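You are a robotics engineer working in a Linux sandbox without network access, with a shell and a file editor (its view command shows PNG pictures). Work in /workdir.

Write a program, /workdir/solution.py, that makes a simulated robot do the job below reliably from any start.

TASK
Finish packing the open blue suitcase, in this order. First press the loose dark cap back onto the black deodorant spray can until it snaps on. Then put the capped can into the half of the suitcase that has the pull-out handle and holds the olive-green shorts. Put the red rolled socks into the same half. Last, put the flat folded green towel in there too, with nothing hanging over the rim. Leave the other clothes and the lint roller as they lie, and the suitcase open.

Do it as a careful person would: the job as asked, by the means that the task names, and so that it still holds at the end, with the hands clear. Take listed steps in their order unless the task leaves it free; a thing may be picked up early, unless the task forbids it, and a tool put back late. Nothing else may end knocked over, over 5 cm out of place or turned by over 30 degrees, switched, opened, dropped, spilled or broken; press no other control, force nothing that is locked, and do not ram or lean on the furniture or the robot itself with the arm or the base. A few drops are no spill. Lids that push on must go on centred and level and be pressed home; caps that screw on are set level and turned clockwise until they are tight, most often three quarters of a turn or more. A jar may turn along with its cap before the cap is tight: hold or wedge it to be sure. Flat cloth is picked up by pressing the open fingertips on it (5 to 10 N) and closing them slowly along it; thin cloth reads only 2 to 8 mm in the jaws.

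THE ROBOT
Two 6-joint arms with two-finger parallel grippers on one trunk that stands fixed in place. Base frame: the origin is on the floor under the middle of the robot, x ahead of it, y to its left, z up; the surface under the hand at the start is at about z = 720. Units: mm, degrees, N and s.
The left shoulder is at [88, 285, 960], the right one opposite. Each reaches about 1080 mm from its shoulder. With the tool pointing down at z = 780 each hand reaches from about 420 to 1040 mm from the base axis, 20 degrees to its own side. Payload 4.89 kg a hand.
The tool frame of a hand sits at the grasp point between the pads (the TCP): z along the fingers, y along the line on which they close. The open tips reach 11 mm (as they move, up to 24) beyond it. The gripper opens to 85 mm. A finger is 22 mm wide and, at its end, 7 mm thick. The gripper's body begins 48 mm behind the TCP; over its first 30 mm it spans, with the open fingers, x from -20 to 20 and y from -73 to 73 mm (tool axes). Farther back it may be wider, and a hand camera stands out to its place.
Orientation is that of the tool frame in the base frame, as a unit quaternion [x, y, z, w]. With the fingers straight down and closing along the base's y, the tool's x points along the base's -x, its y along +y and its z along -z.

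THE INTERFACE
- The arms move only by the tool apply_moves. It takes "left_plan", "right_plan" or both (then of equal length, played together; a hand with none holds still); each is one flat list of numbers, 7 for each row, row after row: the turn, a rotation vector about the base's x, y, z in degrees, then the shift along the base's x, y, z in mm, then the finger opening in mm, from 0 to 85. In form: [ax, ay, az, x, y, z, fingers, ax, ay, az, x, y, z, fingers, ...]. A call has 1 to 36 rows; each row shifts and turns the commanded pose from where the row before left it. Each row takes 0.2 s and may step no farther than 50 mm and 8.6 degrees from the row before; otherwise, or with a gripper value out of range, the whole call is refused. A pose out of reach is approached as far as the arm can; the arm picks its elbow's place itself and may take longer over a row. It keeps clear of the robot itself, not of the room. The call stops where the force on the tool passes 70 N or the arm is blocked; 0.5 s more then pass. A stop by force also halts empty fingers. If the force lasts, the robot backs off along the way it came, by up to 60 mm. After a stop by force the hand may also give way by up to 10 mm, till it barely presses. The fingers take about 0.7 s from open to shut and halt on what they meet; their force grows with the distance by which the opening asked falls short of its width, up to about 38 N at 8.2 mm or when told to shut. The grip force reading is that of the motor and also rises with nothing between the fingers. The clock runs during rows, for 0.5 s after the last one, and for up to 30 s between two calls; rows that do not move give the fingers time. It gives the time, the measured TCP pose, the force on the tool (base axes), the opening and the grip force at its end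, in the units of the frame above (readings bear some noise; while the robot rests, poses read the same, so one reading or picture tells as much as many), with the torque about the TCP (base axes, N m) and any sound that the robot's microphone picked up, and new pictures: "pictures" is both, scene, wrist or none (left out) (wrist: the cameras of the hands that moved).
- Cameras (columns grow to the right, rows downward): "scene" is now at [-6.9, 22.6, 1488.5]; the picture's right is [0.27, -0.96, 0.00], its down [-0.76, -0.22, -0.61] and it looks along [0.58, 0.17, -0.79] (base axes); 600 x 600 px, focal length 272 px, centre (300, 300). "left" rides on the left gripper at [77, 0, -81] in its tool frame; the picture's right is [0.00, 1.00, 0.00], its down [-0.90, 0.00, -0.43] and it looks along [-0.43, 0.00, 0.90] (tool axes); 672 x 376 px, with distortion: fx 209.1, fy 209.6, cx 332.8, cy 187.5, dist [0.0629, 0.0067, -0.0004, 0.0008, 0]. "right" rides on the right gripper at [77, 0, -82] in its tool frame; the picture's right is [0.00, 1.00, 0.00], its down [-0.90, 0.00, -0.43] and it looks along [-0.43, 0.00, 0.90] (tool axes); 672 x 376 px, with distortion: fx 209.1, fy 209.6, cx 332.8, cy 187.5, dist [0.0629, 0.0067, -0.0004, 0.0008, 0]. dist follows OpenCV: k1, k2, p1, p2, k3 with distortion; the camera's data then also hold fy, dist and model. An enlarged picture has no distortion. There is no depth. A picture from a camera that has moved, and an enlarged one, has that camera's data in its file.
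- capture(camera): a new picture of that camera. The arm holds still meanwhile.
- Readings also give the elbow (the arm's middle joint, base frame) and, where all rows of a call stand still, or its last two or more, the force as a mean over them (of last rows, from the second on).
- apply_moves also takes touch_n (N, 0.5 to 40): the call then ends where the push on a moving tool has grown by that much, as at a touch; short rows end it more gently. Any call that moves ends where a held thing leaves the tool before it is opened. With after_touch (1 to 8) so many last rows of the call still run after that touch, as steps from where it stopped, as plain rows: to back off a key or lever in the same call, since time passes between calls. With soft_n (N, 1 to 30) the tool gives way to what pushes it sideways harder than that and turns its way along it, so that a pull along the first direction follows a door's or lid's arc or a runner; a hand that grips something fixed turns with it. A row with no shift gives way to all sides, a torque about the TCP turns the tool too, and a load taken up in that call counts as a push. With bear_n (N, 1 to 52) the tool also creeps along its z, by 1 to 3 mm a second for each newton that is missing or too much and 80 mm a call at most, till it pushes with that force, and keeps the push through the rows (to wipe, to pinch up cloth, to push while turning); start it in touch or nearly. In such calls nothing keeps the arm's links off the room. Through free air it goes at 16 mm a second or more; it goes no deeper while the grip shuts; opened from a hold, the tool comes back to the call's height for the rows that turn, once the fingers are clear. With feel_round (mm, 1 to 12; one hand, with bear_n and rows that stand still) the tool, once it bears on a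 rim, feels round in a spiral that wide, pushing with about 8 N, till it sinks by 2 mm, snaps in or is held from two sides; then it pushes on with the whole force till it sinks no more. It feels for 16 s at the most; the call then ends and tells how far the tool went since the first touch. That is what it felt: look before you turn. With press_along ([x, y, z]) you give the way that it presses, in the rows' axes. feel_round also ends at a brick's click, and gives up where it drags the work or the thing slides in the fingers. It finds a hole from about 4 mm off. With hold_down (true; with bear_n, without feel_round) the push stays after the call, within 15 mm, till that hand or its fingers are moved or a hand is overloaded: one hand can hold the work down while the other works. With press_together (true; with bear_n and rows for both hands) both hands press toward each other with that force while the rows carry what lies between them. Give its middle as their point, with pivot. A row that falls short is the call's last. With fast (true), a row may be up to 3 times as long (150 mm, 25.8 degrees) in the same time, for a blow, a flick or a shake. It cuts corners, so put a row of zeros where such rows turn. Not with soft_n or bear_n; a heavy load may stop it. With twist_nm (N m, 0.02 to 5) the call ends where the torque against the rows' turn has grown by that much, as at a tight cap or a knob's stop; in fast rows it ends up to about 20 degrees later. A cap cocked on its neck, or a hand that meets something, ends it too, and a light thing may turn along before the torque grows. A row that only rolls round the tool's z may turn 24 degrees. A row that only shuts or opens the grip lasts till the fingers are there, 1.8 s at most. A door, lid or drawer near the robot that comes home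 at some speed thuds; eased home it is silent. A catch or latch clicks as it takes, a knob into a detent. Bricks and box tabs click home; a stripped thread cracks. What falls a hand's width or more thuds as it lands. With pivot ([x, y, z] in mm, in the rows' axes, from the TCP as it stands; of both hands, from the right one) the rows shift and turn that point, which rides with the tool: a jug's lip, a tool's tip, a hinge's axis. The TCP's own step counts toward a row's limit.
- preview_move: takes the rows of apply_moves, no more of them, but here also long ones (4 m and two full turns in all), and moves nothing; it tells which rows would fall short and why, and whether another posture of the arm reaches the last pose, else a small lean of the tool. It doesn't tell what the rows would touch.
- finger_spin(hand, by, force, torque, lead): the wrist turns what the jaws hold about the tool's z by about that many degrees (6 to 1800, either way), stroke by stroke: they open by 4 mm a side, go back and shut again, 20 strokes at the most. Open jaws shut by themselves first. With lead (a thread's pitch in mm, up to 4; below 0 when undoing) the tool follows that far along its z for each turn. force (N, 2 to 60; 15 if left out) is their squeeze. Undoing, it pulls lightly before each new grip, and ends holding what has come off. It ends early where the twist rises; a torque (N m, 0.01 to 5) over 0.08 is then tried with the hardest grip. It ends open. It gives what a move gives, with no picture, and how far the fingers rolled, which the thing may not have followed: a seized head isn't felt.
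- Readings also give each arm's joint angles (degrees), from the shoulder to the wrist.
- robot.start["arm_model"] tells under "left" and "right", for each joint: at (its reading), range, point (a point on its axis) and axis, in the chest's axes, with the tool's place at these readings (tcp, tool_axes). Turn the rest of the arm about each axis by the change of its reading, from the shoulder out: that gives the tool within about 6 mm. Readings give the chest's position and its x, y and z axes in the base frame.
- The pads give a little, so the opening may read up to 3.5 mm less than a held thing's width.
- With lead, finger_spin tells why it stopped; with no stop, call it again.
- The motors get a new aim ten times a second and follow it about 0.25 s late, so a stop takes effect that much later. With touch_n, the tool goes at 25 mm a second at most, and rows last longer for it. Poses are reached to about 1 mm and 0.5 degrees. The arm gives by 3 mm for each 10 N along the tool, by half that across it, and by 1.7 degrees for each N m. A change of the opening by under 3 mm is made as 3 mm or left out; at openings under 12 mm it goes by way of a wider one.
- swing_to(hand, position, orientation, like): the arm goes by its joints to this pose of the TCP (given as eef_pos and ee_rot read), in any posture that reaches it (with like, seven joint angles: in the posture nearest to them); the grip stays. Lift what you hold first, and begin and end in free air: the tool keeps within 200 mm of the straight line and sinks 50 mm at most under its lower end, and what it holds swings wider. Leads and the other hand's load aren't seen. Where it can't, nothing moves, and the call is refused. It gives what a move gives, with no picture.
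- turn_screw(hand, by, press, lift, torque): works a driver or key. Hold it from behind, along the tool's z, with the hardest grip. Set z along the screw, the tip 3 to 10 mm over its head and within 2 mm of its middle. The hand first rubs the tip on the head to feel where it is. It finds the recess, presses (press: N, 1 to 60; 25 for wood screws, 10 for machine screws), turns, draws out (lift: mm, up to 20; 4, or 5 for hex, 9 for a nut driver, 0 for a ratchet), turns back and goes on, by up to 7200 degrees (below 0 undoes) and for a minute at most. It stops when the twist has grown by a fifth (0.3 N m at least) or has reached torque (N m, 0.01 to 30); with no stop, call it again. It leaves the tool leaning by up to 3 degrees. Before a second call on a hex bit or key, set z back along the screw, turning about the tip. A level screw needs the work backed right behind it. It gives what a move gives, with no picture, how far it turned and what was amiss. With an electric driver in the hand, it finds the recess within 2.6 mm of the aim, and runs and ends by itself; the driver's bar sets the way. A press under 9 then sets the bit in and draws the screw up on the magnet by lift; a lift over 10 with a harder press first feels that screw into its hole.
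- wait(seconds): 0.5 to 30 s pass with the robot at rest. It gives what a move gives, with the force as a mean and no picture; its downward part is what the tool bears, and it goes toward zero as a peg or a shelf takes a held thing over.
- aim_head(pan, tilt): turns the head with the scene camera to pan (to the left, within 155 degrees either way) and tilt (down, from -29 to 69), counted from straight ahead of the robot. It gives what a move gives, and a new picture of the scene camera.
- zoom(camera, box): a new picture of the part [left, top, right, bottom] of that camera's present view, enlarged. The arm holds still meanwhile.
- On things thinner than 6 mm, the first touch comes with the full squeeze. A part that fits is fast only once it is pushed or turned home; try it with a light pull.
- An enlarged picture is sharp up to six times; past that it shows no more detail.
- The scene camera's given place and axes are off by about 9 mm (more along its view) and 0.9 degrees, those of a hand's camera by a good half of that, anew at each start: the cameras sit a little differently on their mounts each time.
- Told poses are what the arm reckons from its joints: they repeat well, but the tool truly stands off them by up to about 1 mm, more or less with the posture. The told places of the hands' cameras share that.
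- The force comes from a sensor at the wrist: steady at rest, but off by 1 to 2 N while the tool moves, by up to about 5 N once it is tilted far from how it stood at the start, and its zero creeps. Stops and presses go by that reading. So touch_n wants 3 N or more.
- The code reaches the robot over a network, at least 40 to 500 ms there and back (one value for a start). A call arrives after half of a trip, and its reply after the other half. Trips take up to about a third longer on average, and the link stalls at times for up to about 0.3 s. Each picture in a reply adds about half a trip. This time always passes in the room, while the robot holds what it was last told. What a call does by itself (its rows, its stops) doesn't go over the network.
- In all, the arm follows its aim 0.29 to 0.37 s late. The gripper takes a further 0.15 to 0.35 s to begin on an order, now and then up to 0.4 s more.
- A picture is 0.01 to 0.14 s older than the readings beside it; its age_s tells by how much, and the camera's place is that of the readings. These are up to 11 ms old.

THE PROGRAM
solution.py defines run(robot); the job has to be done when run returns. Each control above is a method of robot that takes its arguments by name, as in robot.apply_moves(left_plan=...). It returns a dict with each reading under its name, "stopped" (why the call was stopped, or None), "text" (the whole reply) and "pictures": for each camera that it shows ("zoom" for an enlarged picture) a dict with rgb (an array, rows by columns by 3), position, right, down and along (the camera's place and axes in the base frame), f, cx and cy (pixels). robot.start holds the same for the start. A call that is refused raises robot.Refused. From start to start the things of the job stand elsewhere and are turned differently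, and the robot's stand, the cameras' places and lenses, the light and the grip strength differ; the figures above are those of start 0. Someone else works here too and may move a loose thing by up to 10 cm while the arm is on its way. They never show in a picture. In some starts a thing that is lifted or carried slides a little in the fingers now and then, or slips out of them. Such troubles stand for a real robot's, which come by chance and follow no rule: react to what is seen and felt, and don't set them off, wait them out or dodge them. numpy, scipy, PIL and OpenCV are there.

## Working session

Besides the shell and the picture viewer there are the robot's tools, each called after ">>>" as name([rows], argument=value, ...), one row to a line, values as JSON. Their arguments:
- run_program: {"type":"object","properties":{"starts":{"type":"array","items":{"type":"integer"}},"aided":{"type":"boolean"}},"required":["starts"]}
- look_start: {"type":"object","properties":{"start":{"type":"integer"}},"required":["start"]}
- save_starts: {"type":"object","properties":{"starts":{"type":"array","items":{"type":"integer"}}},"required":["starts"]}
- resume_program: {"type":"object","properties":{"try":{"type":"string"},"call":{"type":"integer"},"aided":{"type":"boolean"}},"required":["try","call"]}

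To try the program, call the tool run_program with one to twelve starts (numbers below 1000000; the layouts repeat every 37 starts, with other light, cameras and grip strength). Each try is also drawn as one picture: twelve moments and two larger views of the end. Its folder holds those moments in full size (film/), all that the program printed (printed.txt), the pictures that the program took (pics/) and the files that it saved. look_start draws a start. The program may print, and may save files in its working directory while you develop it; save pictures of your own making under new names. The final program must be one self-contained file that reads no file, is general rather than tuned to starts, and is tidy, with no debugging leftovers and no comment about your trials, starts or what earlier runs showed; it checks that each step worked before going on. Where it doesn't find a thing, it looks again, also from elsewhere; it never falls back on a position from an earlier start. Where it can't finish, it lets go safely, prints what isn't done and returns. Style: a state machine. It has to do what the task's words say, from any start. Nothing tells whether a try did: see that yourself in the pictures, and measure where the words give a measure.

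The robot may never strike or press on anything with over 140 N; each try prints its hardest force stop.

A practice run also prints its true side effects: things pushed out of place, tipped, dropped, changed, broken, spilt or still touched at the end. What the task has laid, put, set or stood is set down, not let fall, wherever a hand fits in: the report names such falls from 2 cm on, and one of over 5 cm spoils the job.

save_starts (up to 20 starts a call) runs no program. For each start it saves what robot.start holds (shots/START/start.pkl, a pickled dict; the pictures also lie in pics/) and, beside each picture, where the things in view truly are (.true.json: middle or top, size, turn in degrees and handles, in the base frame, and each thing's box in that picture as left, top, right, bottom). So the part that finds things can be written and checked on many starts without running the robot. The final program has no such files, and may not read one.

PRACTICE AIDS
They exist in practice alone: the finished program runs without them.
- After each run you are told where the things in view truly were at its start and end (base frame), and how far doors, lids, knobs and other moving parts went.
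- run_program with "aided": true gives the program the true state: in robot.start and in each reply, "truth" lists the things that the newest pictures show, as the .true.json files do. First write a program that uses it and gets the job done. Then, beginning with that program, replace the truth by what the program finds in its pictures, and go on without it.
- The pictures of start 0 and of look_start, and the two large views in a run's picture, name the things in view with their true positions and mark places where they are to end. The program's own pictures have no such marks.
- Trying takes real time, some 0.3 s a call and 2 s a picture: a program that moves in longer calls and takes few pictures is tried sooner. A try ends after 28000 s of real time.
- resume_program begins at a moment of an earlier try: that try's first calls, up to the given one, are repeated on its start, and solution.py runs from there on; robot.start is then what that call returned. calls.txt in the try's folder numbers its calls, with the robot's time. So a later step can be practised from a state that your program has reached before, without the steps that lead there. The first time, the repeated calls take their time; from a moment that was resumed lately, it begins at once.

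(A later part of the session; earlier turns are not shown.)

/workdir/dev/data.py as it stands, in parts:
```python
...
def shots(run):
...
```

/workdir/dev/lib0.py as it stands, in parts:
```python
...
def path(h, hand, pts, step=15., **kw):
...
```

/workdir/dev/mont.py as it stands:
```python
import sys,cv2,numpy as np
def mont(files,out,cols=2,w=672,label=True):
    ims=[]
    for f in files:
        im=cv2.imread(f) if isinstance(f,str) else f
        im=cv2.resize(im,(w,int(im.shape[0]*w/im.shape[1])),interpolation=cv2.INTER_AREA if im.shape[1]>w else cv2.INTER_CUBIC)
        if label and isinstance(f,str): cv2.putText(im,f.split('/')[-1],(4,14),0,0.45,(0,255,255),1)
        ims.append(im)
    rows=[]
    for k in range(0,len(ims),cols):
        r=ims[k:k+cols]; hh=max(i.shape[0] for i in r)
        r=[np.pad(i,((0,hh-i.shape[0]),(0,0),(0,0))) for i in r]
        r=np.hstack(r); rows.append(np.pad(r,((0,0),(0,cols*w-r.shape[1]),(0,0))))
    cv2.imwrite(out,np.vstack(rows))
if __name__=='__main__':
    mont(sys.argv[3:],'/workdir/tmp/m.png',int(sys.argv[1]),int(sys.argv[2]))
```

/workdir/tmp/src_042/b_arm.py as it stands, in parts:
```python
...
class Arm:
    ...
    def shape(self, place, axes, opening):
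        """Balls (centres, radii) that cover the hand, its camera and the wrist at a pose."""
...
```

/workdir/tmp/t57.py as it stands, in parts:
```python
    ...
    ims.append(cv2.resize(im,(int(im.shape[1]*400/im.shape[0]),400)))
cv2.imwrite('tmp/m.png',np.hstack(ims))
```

```bash
cd /workdir
python3 dev/log.py 043_start29 58 122 can | cut -c1-250
```

```text
58 118.8 pack_can  [381.8,70.4,973.8] Fz 0.1 w 33.1  heard: thud, thud can[260,-19,744]t90
     > ! Slipped the can slipped out of the fingers
59 120.3 pack_can  [381.8,70.4,973.8] Fz 0.2 w 48.0  can[260,-19,744]t90
60 121.3 pack_can  [381.8,70.4,973.8] Fz -0.1 w 48.0  can[260,-19,744]t90
61 124.6 size_up  [428.3,69.4,966.8] Fz 0.0 w 85.2  can[260,-19,744]t90
62 zoom left can[260,-19,744]t90
     > best 0.23 0.22 ; best 0.32 0.30 ; spot can left None
63 130.1 size_up  [429.3,640.4,1099.6] Fz 0.0 w 85.2  can[260,-19,744]t90
64 zoom scene can[260,-19,744]t90
     > best 0.30 0.29 ; best 0.30 0.30 ; spot can scene None
65 138.3 size_up aim_head pan=44.994646755176454 tilt=43.08723278909235 [429.2,640.4,1099.7] Fz 0.2 w 85.2  can[260,-19,744]t90
66 zoom scene can[260,-19,744]t90
     > best 0.52 0.51 ; best 0.52 0.51 ; spot can scene capped [346.3, 507.2, 803.5] up err [86.3, 526.2, 59.5]
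67 147.2 size_up  [389.7,493.6,967.2] Fz 0.4 w 85.2  can[260,-19,744]t90
68 zoom left can[260,-19,744]t90
     > best 0.23 0.18 ; best 0.26 0.26 ; spot can left None
69 150.3 size_up  [430.4,640.3,1100.1] Fz 0.3 w 85.2  can[260,-19,744]t90
70 152.6 size_up aim_head pan=-43.61102044916483 tilt=44.47026721360292 [430.3,640.5,1100.0] Fz 0.3 w 85.2  can[260,-19,744]t90
71 zoom scene can[260,-19,744]t90
     > best 0.47 0.44 ; best 0.47 0.45 ; spot can scene None
72 zoom left can[260,-19,744]t90
     > best 0.23 0.22 ; best 0.38 0.34 ; spot can left None
73 zoom right can[260,-19,744]t90
     > best 0.22 0.17 ; best 0.37 0.37 ; spot can right None
74 170.0 size_up  [330.8,55.1,1007.4] Fz 0.4 w 85.2  can[260,-19,744]t90
75 zoom left can[260,-19,744]t90
     > best 0.36 0.33 ; best 0.55 0.36 ; spot can left capped [256.1, -21.6, 744.0] -145 err [-3.9, -2.6, 0.0]
76 174.0 size_up  [243.2,-65.7,967.2] Fz 0.4 w 85.2  can[260,-19,744]t90
77 zoom left can[260,-19,744]t90
     > best 0.43 0.41 ; best 0.54 0.53 ; spot can left capped [255.5, -21.9, 744.0] -145 err [-4.5, -2.9, 0.0]
78 176.6 size_up  [242.6,-66.0,967.5] Fz 0.5 w 85.2  can[260,-19,744]t90
79 zoom left can[260,-19,744]t90
     > best 0.44 0.41 ; best 0.54 0.52 ; spot can left capped [255.8, -21.6, 744.0] -145 err [-4.2, -2.6, 0.0]
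80 179.1 size_up  [243.3,-65.4,966.5] Fz 0.5 w 85.2  can[260,-19,744]t90
81 zoom left can[260,-19,744]t90
     > best 0.43 0.34 ; best 0.54 0.53 ; spot can left capped [255.7, -21.9, 744.0] -145 err [-4.3, -2.9, 0.0]
82 184.2 size_up  [584.6,53.2,1006.3] Fz 0.2 w 85.2  can[260,-19,744]t90
83 zoom left can[260,-19,744]t90
     > best 0.39 0.27 ; best 0.49 0.47 ; spot can left None
84 189.3 size_up  [318.1,288.9,1006.9] Fz 0.2 w 85.2  can[260,-19,744]t90
85 zoom left can[260,-19,744]t90
     > best 0.31 0.28 ; best 0.50 0.45 ; spot can left capped [192.0, 133.4, 744.0] 90 err [-68.0, 152.4, 0.0]
86 195.0 size_up  [192.1,87.9,968.1] Fz 0.2 w 85.2  can[260,-19,744]t90
87 zoom left can[260,-19,744]t90
     > best 0.31 0.26 ; best 0.31 0.29 ; spot can left None
88 198.8 size_up  [332.4,-186.2,1007.4] Fz 0.4 w 85.2  can[260,-19,744]t90
89 zoom left can[260,-19,744]t90
     > best 0.31 0.28 ; best 0.35 0.34 ; spot can left None
90 205.6 size_up  [579.2,288.8,1007.1] Fz -0.2 w 85.2  can[260,-19,744]t90
91 zoom left can[260,-19,744]t90
     > best 0.27 0.25 ; best 0.27 0.25 ; spot can left None
92 212.1 size_up  [590.0,-183.9,1007.3] Fz 0.0 w 85.2  can[260,-19,744]t90
93 zoom left can[260,-19,744]t90
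     > best 0.23 0.19 ; best 0.23 0.22 ; spot can left None
94 220.1 size_up  [316.3,519.2,1006.8] Fz 0.3 w 85.2  can[260,-19,744]t90
95 zoom left can[260,-19,744]t90
     > best 0.35 0.31 ; best 0.39 0.35 ; spot can left None
96 226.6 size_up  [837.3,45.3,1006.9] Fz 0.6 w 85.2  can[260,-19,744]t90
97 zoom left can[260,-19,744]t90
     > best 0.56 0.43 ; best 0.56 0.43 ; spot can left capped [757.4, 81.7, 803.5] up err [497.4, 100.7, 59.5]
98 231.2 size_up  [797.0,57.2,967.0] Fz -0.1 w 85.2  can[260,-19,744]t90
99 zoom left can[260,-19,744]t90
     > best 0.62 0.22 ; spot can left capped [740.8, 85.3, 803.5] up err [480.8, 104.3, 59.5] ; plan left o85.0 sl65.0 room 40 z [-0.45, -0.78, -0.42] goal [737.0, -203.0, 770.0]
100 236.4 pack_can  [768.2,132.9,944.0] Fz 0.7 w 85.2  can[260,-19,744]t90
101 zoom left can[260,-19,744]t90
     > best 0.30 0.20 ; ! Failed the can is no longer where it was seen
102 238.0 pack_can  [767.9,132.7,955.5] Fz 0.1 w 85.2  can[260,-19,744]t90
103 242.1 size_up  [786.4,96.7,967.3] Fz 0.6 w 85.2  can[260,-19,744]t90
104 zoom left can[260,-19,744]t90
     > best 0.66 0.28 ; spot can left capped [732.4, 76.1, 803.5] up err [472.4, 95.1, 59.5] ; plan left o85.0 sl65.0 room 39 z [-0.16, -0.89, -0.42] goal [737.0, -203.0, 770.0]
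105 246.9 pack_can  [740.8,130.8,944.9] Fz 1.1 w 85.2  can[260,-19,744]t90
106 zoom left can[260,-19,744]t90
     > best 0.44 0.23 ; check can 35.8 capped [747.0, 108.9, 803.5] up err [487.0, 127.9, 59.5] ; plan left o85.0 sl65.0 room 70 z [-0.31, -0.85, -0.42] goal [737.0, -203.0, 770.0]
107 249.2 pack_can  [765.6,160.0,944.3] Fz 1.0 w 85.2  can[260,-19,744]t90
108 zoom left can[260,-19,744]t90
     > best 0.27 0.26 ; ! Failed the can is no longer where it was seen
109 250.8 pack_can  [765.7,159.9,954.9] Fz 0.0 w 85.2  can[260,-19,744]t90
110 254.1 size_up  [787.1,131.2,966.9] Fz -0.2 w 85.2  can[260,-19,744]t90
111 zoom left can[260,-19,744]t90
     > best 0.64 0.25 ; spot can left capped [736.0, 82.6, 803.5] up err [476.0, 101.6, 59.5] ; plan left o85.0 sl65.0 room 46 z [-0.16, -0.89, -0.42] goal [737.0, -203.0, 770.0]
112 258.6 pack_can  [744.6,135.8,944.7] Fz 1.2 w 85.2  can[260,-19,744]t90
113 zoom left can[260,-19,744]t90
     > best 0.41 0.26 ; check can 30.9 capped [748.4, 110.9, 803.5] up err [488.4, 129.9, 59.5] ; plan left o85.0 sl65.0 room 32 z [0.58, -0.69, -0.42] goal [737.0, -203.0, 770.0]
114 262.5 pack_can  [713.9,152.8,945.6] Fz 0.4 w 85.2  can[260,-19,744]t90
115 zoom left can[260,-19,744]t90
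     > best 0.50 0.33 ; check can 27.1 capped [723.1, 120.5, 803.5] up err [463.1, 139.5, 59.5] ; plan left o85.0 sl65.0 room 33 z [0.58, -0.69, -0.42] goal [737.0, -203.0, 770.0]
116 264.7 pack_can  [688.6,162.1,944.9] Fz 0.9 w 85.2  can[260,-19,744]t90
117 zoom left can[260,-19,744]t90
     > best 0.49 0.32 ; check can 6.2 capped [717.1, 118.9, 803.5] up err [457.1, 137.9, 59.5] ; plan left o85.0 sl65.0 room 33 z [0.58, -0.69, -0.42] goal [737.0, -203.0, 770.0]
118 266.4 pack_can  [682.5,160.8,944.3] Fz 1.0 w 85.2  can[260,-19,744]t90
119 zoom left can[260,-19,744]t90
     > best 0.47 0.29 ; check can 2.0 capped [715.1, 118.5, 803.5] up err [455.1, 137.5, 59.5]
120 271.1 pack_can touch=4.0 [682.6,161.0,864.4] Fz 0.6 w 85.2  can[260,-19,744]t90
121 zoom left can[260,-19,744]t90
     > best 0.29 0.25 ; ! Failed the can is no longer where it was seen
122 273.3 pack_can  [682.3,160.6,955.1] Fz 0.5 w 85.2  can[260,-19,744]t90
```

```bash
cd /workdir && python3 dev/log.py 043_start14 54 70 can | cut -c1-200; echo; python3 dev/log.py 043_start3 100 166 towel | cut -c1-170
```

```text
54 zoom left can[326,78,797]t0
     > best 0.81 0.31 ; check can 0.7 capped [324.9, 76.2, 803.5] up err [-1.1, -1.8, 6.5]
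55 101.4 pack_can touch=4.0 [324.5,75.4,804.2] Fz 0.7 w 85.1  can[326,78,797]t0
56 103.6 pack_can  [324.6,75.5,804.3] Fz 0.6 w 47.7  can[326,78,797]t0
57 105.9 pack_can touch=8.0 [324.9,75.5,839.2] Fz -1.5 w 47.7  can[326,77,832]t0
58 107.1 pack_can  [352.3,75.1,884.1] Fz -1.1 w 47.7  can[354,77,877]t0
59 111.3 pack_can  [352.4,75.1,884.1] Fz 0.0 w 47.4  can[354,78,797]t0
60 118.3 pack_can  [590.0,-98.8,954.6] Fz -1.5 w 46.6  can[596,-171,1010]t131
61 121.0 pack_can  [734.7,-205.8,915.1] Fz -0.4 w 46.6  can[741,-278,971]t131
62 123.8 pack_can touch=6.0 [734.4,-206.3,870.0] Fz -0.6 w 46.6  can[741,-278,926]t131
63 129.3 pack_can touch=4.5 [736.0,-205.0,770.3] Fz -1.4 w 46.6 stopped in row 24 (left h can[743,-279,824]t130
64 130.9 pack_can  [734.4,-206.2,769.6] Fz 0.5 w 67.0  heard: thud can[762,-291,770]t90
65 133.4 pack_can  [734.6,-181.0,954.9] Fz 0.7 w 67.0  can[761,-291,770]t90
66 135.4 pack_can  [715.3,-134.8,968.1] Fz 1.0 w 84.7  can[761,-291,770]t90
67 zoom left can[761,-291,770]t90
     > best 0.33 0.29 ; best 0.75 0.75 ; spot can left capped [760.2, -283.1, 770.0] 104 err [-0.8, 7.9, 0.0]
68 141.8 pack_can  [429.5,640.6,1099.0] Fz 0.8 w 84.7  can[761,-291,770]t90
69 145.2 pack_can R  [793.4,-250.7,969.1] Fz -0.2 w 85.1  can[761,-291,770]t90
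70 zoom right can[761,-291,770]t90

     > spot socks left  [742.3, -59.6, 774.0] 92 err [-0.7, 4.4, 0.0]
100 208.6 take_towel  [429.6,640.6,1099.7] Fz 0.3 w 85.3  towel[402,600,725]t
101 zoom scene towel[402,600,725]t
     > spot towel scene  [442.0, 539.0, 729.0] 90 err [40.0, -61.0, 4.0]
102 210.2 take_towel  [438.5,538.1,1067.6] Fz 0.0 w 85.3  towel[402,600,725]t
103 zoom left towel[402,600,725]t
     > spot towel left  [400.0, 603.0, 729.0] 90 flat err [-2.0, 3.0, 4.0]
104 211.8 take_towel  [396.9,602.4,1067.8] Fz -0.1 w 85.3  towel[402,600,725]t
105 zoom left towel[402,600,725]t
     > spot towel left  [400.0, 603.0, 729.0] 90 flat err [-2.0, 3.0, 4.0]
106 213.7 take_towel  [399.9,734.8,915.4] Fz 1.4 w 56.4  towel[402,600,725]t
107 217.7 take_towel touch=6.0 [400.0,735.2,838.1] Fz 1.3 w 56.4  towel[402,600,725]t
108 zoom left towel[402,600,725]t
     > spot towel left  [399.0, 602.0, 729.0] 90 flat err [-3.0, 2.0, 4.0] ; check towel 1.4  [399.0, 602.0, 729.0] 90 flat err [-3.0, 2.0, 4.0]
109 221.4 take_towel touch=4.0 [400.3,735.0,774.5] Fz 1.4 w 56.4  towel[402,600,725]t
110 224.7 take_towel touch=4.0 [400.2,735.3,744.8] Fz 2.1 w 56.4 stopped in row 13 (left h towel[402,600,725]t
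111 232.6 take_towel bear_=9.0 [400.5,735.2,750.0] Fz 9.6 w 5.4  towel[403,624,727]t
112 234.0 take_towel wait secon=0.8 [400.5,735.2,750.0] Fz 9.7 w 5.4  towel[403,624,727]t
     > ! Failed the fingers did not pinch enough of the towel
113 236.3 take_towel  [400.8,735.2,751.6] Fz 1.1 w 20.1  towel[403,623,727]t
114 238.9 take_towel  [399.7,734.7,950.2] Fz -0.1 w 20.1  towel[413,662,776]t
115 240.5 take_towel  [395.2,602.7,1067.7] Fz -0.4 w 85.3  towel[417,662,732]t
116 zoom left towel[417,662,732]t
     > spot towel left  [415.2, 667.0, 729.0] 79 flat err [-1.8, 5.0, -3.0]
117 241.8 take_towel  [411.9,666.7,1067.3] Fz 0.5 w 85.3  towel[417,662,732]t
118 zoom left towel[417,662,732]t
     > spot towel left  [414.9, 667.6, 729.0] 79 flat err [-2.1, 5.6, -3.0]
119 243.9 take_towel  [440.0,797.5,914.7] Fz 0.9 w 56.4  towel[417,662,732]t
120 247.8 take_towel touch=6.0 [440.0,797.1,839.5] Fz 0.2 w 56.4  towel[417,662,732]t
121 zoom left towel[417,662,732]t
     > spot towel left  [410.7, 656.6, 729.0] 82 err [-6.3, -5.4, -3.0] ; check towel 11.8  [410.7, 656.6, 729.0] 82 err [-6.3, -5.4, -3.0]
122 249.2 take_towel  [429.6,786.9,914.8] Fz 0.7 w 56.4  towel[417,662,732]t
123 253.1 take_towel touch=6.0 [430.2,787.4,840.3] Fz 1.4 w 56.4  towel[417,662,732]t
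124 zoom left towel[417,662,732]t
     > spot towel left  [410.4, 657.1, 729.0] 81 err [-6.6, -4.9, -3.0] ; check towel 0.6  [410.4, 657.1, 729.0] 81 err [-6.6, -4.9, -3.0]
125 256.9 take_towel touch=4.0 [429.8,787.1,773.9] Fz 0.7 w 56.4  towel[417,662,732]t
126 259.9 take_towel touch=4.0 [430.0,787.5,745.8] Fz 3.0 w 56.4 stopped in row 12 (left h towel[416,662,731]t
127 265.9 take_towel bear_=9.0 [429.4,787.5,750.7] Fz 10.2 w 4.4  towel[419,679,730]t
128 267.3 take_towel wait secon=0.8 [429.4,787.5,750.7] Fz 10.0 w 4.4  towel[419,679,730]t
     > ! Failed the fingers did not pinch enough of the towel
129 270.0 take_towel  [429.4,787.9,753.3] Fz 1.8 w 19.0  towel[419,678,731]t
130 272.7 take_towel  [429.5,787.0,948.8] Fz 0.3 w 19.0  towel[418,679,731]t
131 274.5 take_towel  [406.9,657.0,1067.0] Fz 0.9 w 85.3  towel[418,679,731]t
132 zoom left towel[418,679,731]t
     > spot towel left  [417.3, 681.6, 729.0] 81 flat err [-0.7, 2.6, -2.0]
133 276.7 take_towel  [438.9,812.4,915.9] Fz 0.8 w 56.4  towel[418,679,731]t
134 280.6 take_towel touch=6.0 [438.8,812.1,838.5] Fz 1.1 w 56.4  towel[418,679,731]t
135 zoom left towel[418,679,731]t
     > spot towel left  [413.7, 670.8, 729.0] 81 err [-4.3, -8.2, -2.0] ; check towel 11.4  [413.7, 670.8, 729.0] 81 err [-4.3, -8.2, -2.0]
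136 281.9 take_towel  [434.8,801.6,915.1] Fz -0.7 w 56.4  towel[418,679,731]t
137 285.9 take_towel touch=6.0 [434.8,800.9,838.5] Fz 0.8 w 56.4  towel[418,679,731]t
138 zoom left towel[418,679,731]t
     > spot towel left  [413.9, 671.6, 729.0] 81 err [-4.1, -7.4, -2.0] ; check towel 0.8  [413.9, 671.6, 729.0] 81 err [-4.1, -7.4, -2.0]
139 289.4 take_towel touch=4.0 [434.9,801.3,773.6] Fz 1.0 w 56.4  towel[418,679,731]t
140 292.4 take_towel touch=4.0 [435.1,801.8,746.4] Fz 3.5 w 56.4 stopped in row 12 (left h towel[418,679,730]t
141 298.5 take_towel bear_=9.0 [435.0,802.3,752.3] Fz 9.0 w 4.1  towel[422,695,730]t
142 299.9 take_towel wait secon=0.8 [435.0,802.3,752.3] Fz 9.3 w 4.1  towel[422,695,730]t
     > ! Failed the fingers did not pinch enough of the towel
143 302.3 take_towel  [435.0,802.8,754.3] Fz 2.2 w 18.7  towel[422,694,730]t
144 304.8 take_towel  [435.0,801.3,949.2] Fz 0.2 w 18.7  towel[422,695,730]t
145 306.6 take_towel  [410.1,671.9,1067.4] Fz 0.5 w 85.3  towel[422,695,730]t
146 zoom left towel[422,695,730]t
     > spot towel left  [421.3, 694.4, 729.0] 80 flat err [-0.7, -0.6, -1.0] ; plan left o56.0 sl0.0 room 10 z [0.0, 0.0, -1.0] goal [412.0, 686.0, 740.0]
147 308.5 take_towel  [412.0,685.2,910.2] Fz 1.0 w 56.4  towel[422,695,730]t
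148 310.3 take_towel touch=6.0 [412.1,685.4,891.0] Fz 1.0 w 56.4  towel[422,695,730]t
149 318.3 take_towel touch=4.0 [412.5,686.0,782.2] Fz 0.9 w 56.4  towel[422,695,730]t
150 321.5 take_towel touch=4.0 [412.7,686.2,753.4] Fz 3.2 w 56.4 stopped in row 13 (left h towel[420,696,729]t
151 327.5 take_towel bear_=6.0 [412.4,686.6,756.3] Fz 5.9 w 0.0  towel[414,677,729]t
152 328.9 take_towel wait secon=0.8 [412.5,686.6,756.3] Fz 5.9 w 0.0  towel[414,677,729]t
     > ! Failed the fingers did not pinch enough of the towel
153 331.1 take_towel  [411.9,686.3,758.1] Fz 3.2 w 15.0  towel[414,681,729]t
154 333.5 take_towel  [411.8,685.6,950.9] Fz -0.6 w 15.0  towel[414,681,730]t
155 335.6 take_towel  [417.7,693.6,1067.5] Fz -0.4 w 85.3  towel[414,681,730]t
156 zoom left towel[414,681,730]t
     > spot towel left  [414.3, 683.6, 729.0] 82 flat err [0.3, 2.6, -1.0] ; plan left o56.0 sl0.0 room 10 z [0.0, 0.0, -1.0] goal [409.0, 680.0, 740.0]
157 337.5 take_towel  [409.6,680.9,910.4] Fz 0.1 w 56.4  towel[414,681,730]t
158 339.2 take_towel touch=6.0 [408.9,680.9,890.0] Fz 0.8 w 56.4  towel[414,681,730]t
159 347.2 take_towel touch=4.0 [409.3,680.5,785.1] Fz 0.6 w 56.4  towel[414,681,730]t
160 350.5 take_towel touch=4.0 [409.1,680.6,753.8] Fz 2.6 w 56.4 stopped in row 14 (left h towel[413,681,728]t
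161 356.5 take_towel bear_=6.0 [409.1,681.1,757.9] Fz 5.9 w 4.1  towel[409,668,729]t
162 357.9 take_towel wait secon=0.8 [409.1,681.1,757.9] Fz 6.1 w 4.1  towel[409,668,729]t
163 362.3 take_towel  [408.9,679.6,1146.9] Fz -0.8 w 3.7  towel[393,674,969]t
164 369.1 lay_towel  [592.4,-308.1,1160.2] Fz 0.7 w 3.7  towel[578,-333,984]t
165 375.6 lay_towel  [593.9,-123.9,837.7] Fz 0.6 w 3.7  towel[561,-233,772]t
166 379.4 lay_towel touch=6.0 [593.9,-71.4,785.3] Fz 1.8 w 3.7  towel[566,-199,763]t
```

```bash
cd /workdir && cat dev/data.py | head -30; cat > tmp/v.py <<'EOF'
import sys; sys.path.insert(0,'dev')
from env import *
S={s['n']:s for s in shots('043_start29')}
ims=[]
for n in (62,75,77,97,99,104):
    im=cv2.imread(S[n]['file'] if S[n]['file'].endswith('png') else S[n]['file']+'.png'); im=(255*(im/255.)**0.75).astype(np.uint8)
    im=cv2.resize(im,(520,int(520*im.shape[0]/im.shape[1]))); im=np.pad(im,((0,max(0,300-len(im))),(0,0),(0,0)))[:300].copy(); cv2.putText(im,str(n),(2,16),0,0.6,(0,255,255)); ims.append(im)
cv2.imwrite('tmp/m.png',np.vstack([np.hstack(ims[:3]),np.hstack(ims[3:])]))
EOF
python3 tmp/v.py
cat > tmp/pinch.py <<'EOF'
import glob,json,numpy as np
for f in sorted(glob.glob('runs/0[2-9]*/log.jsonl')):
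    L=[json.loads(l) for l in open(f)]
    for i,d in enumerate(L):
        if d['state']=='take_towel' and d['kw'].get('bear_n')==9.0:
            T=[t for dd in L[:i] for t in dd.get('truth') or [] if t['name']=='folded towel']
            if T: 
                c=T[-1]['centre']; p=L[i-1]
                print(f.split('/')[1][:14].ljust(14),'w',L[i+1]['left_gripper_width'],'in',round(c[1]+150-d['left_eef_pos'][1],1),'dx',round(d['left_eef_pos'][0]-c[0],1),'z',p['left_eef_pos'][2],d['left_eef_pos'][2],'Fz',p['left_contact_force'][2],'g',L[i+1]['left_grasp_force'],'dt',round(d['t']-p['t'],1))
            break
EOF
python3 tmp/pinch.py | sort -k3 -n | awk 'NR<=14 || NR%5==0'; python3 tmp/pinch.py | wc -l
```

```text
import json,glob,os,sys,cv2,numpy as np
sys.path.insert(0,'/workdir/dev')
from pic import load as loadpic
from log import load as loadlog, find
SHORT={'deodorant can':'can','lid':'cap','clean rolled socks':'socks','folded towel':'towel'}
def shots(run):
    run=find(run)
    files=[f for f in sorted(glob.glob(f'/workdir/runs/{run}/pics/*.png'),key=lambda f:int(os.path.basename(f).split('_')[0])) if not os.path.basename(f).startswith('000')]
    out=[];known={};i=0;read={}
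    for d in loadlog(run):
        for t in d.get('truth') or []: known[SHORT.get(t['name'],t['name'])]=t
        if 't' in d: read=d
        if d["call"] in ("start","end"): continue
        for p in d['pics']:
            if i>=len(files): break
            f=files[i];i+=1
            assert f.endswith(p+'.png'),(f,p,d['n'])
            out.append(dict(n=d['n'],state=d['state'],cam=d['kw'].get('camera',p),zoom=p=='zoom',file=f,truth=dict(known),read=read,run=run))
    return out
def runs(*pats): return [os.path.basename(r) for p in pats for r in sorted(glob.glob('/workdir/runs/'+p))]
if __name__=='__main__':
    for k,s in enumerate(shots(sys.argv[1])): print(k,s['n'],s['state'],s['cam'],'Z' if s['zoom'] else '',end=' | ')
043_start3     w 5.4 in 14.8 dx -1.5 z 744.8 750.0 Fz 2.1 g 37.5 dt 7.9
035_start2046  w 6.0 in 14.3 dx -2.7 z 744.6 748.7 Fz -0.5 g 18.6 dt 10.6
034_start2089  w 6.5 in 16.9 dx -2.9 z 744.4 748.3 Fz 0.8 g 34.7 dt 8.2
024_start313   w 6.8 in 18.9 dx -3.1 z 744.4 748.9 Fz 0.8 g 35.7 dt 8.6
024_start314   w 6.8 in 19.9 dx -1.1 z 744.1 748.3 Fz 0.5 g 24.0 dt 10.9
024_start316   w 6.8 in 15.6 dx 2.2 z 744.6 750.9 Fz 0.8 g 17.4 dt 6.5
024_start317   w 6.8 in 18.1 dx -3.5 z 744.8 749.4 Fz 0.6 g 24.4 dt 10.7
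027_start1030  w 6.8 in 14.1 dx -5.2 z 744.8 749.8 Fz 2.3 g 18.6 dt 13.1
034_start2051  w 6.8 in 15.7 dx -2.5 z 745.0 749.5 Fz 1.4 g 20.3 dt 6.0
024_start311   w 6.9 in 19.3 dx -4.3 z 743.9 748.2 Fz 0.4 g 15.4 dt 10.7
022_start6     w 7.2 in 15.2 dx -2.5 z 745.1 749.0 Fz 0.9 g 26.5 dt 5.7
026_start1030  w 7.2 in 11.1 dx -5.1 z 744.5 754.0 Fz 1.0 g 33.3 dt 5.7
034_start1041  w 7.2 in 16.2 dx -3.7 z 744.6 748.5 Fz 1.0 g 12.9 dt 7.3
034_start2078  w 7.2 in 15.7 dx -0.4 z 745.6 750.0 Fz -0.3 g 30.8 dt 5.5
043_start12    w 7.2 in 17.2 dx -3.2 z 745.4 748.7 Fz -0.4 g 11.3 dt 5.8
034_start2054  w 7.6 in 15.4 dx -4.7 z 744.5 748.5 Fz 1.3 g 22.1 dt 10.6
043_start24    w 7.7 in 16.7 dx 0.7 z 744.1 749.5 Fz 2.7 g 18.1 dt 10.4
042_start1056  w 8.0 in 16.4 dx -1.1 z 744.8 749.0 Fz -0.1 g 24.5 dt 10.6
024_start315   w 8.4 in 19.8 dx -1.9 z 745.0 749.0 Fz 0.6 g 19.4 dt 12.7
034_start2016  w 8.8 in 9.9 dx -4.7 z 744.6 752.2 Fz 1.4 g 24.2 dt 6.5
043_start11    w 10.5 in 18.7 dx -0.7 z 744.7 749.0 Fz 1.0 g 21.2 dt 5.3
026_start1031  w 14.9 in 18.9 dx -1.0 z 745.4 748.5 Fz 0.2 g 5.2 dt 5.2
54
```

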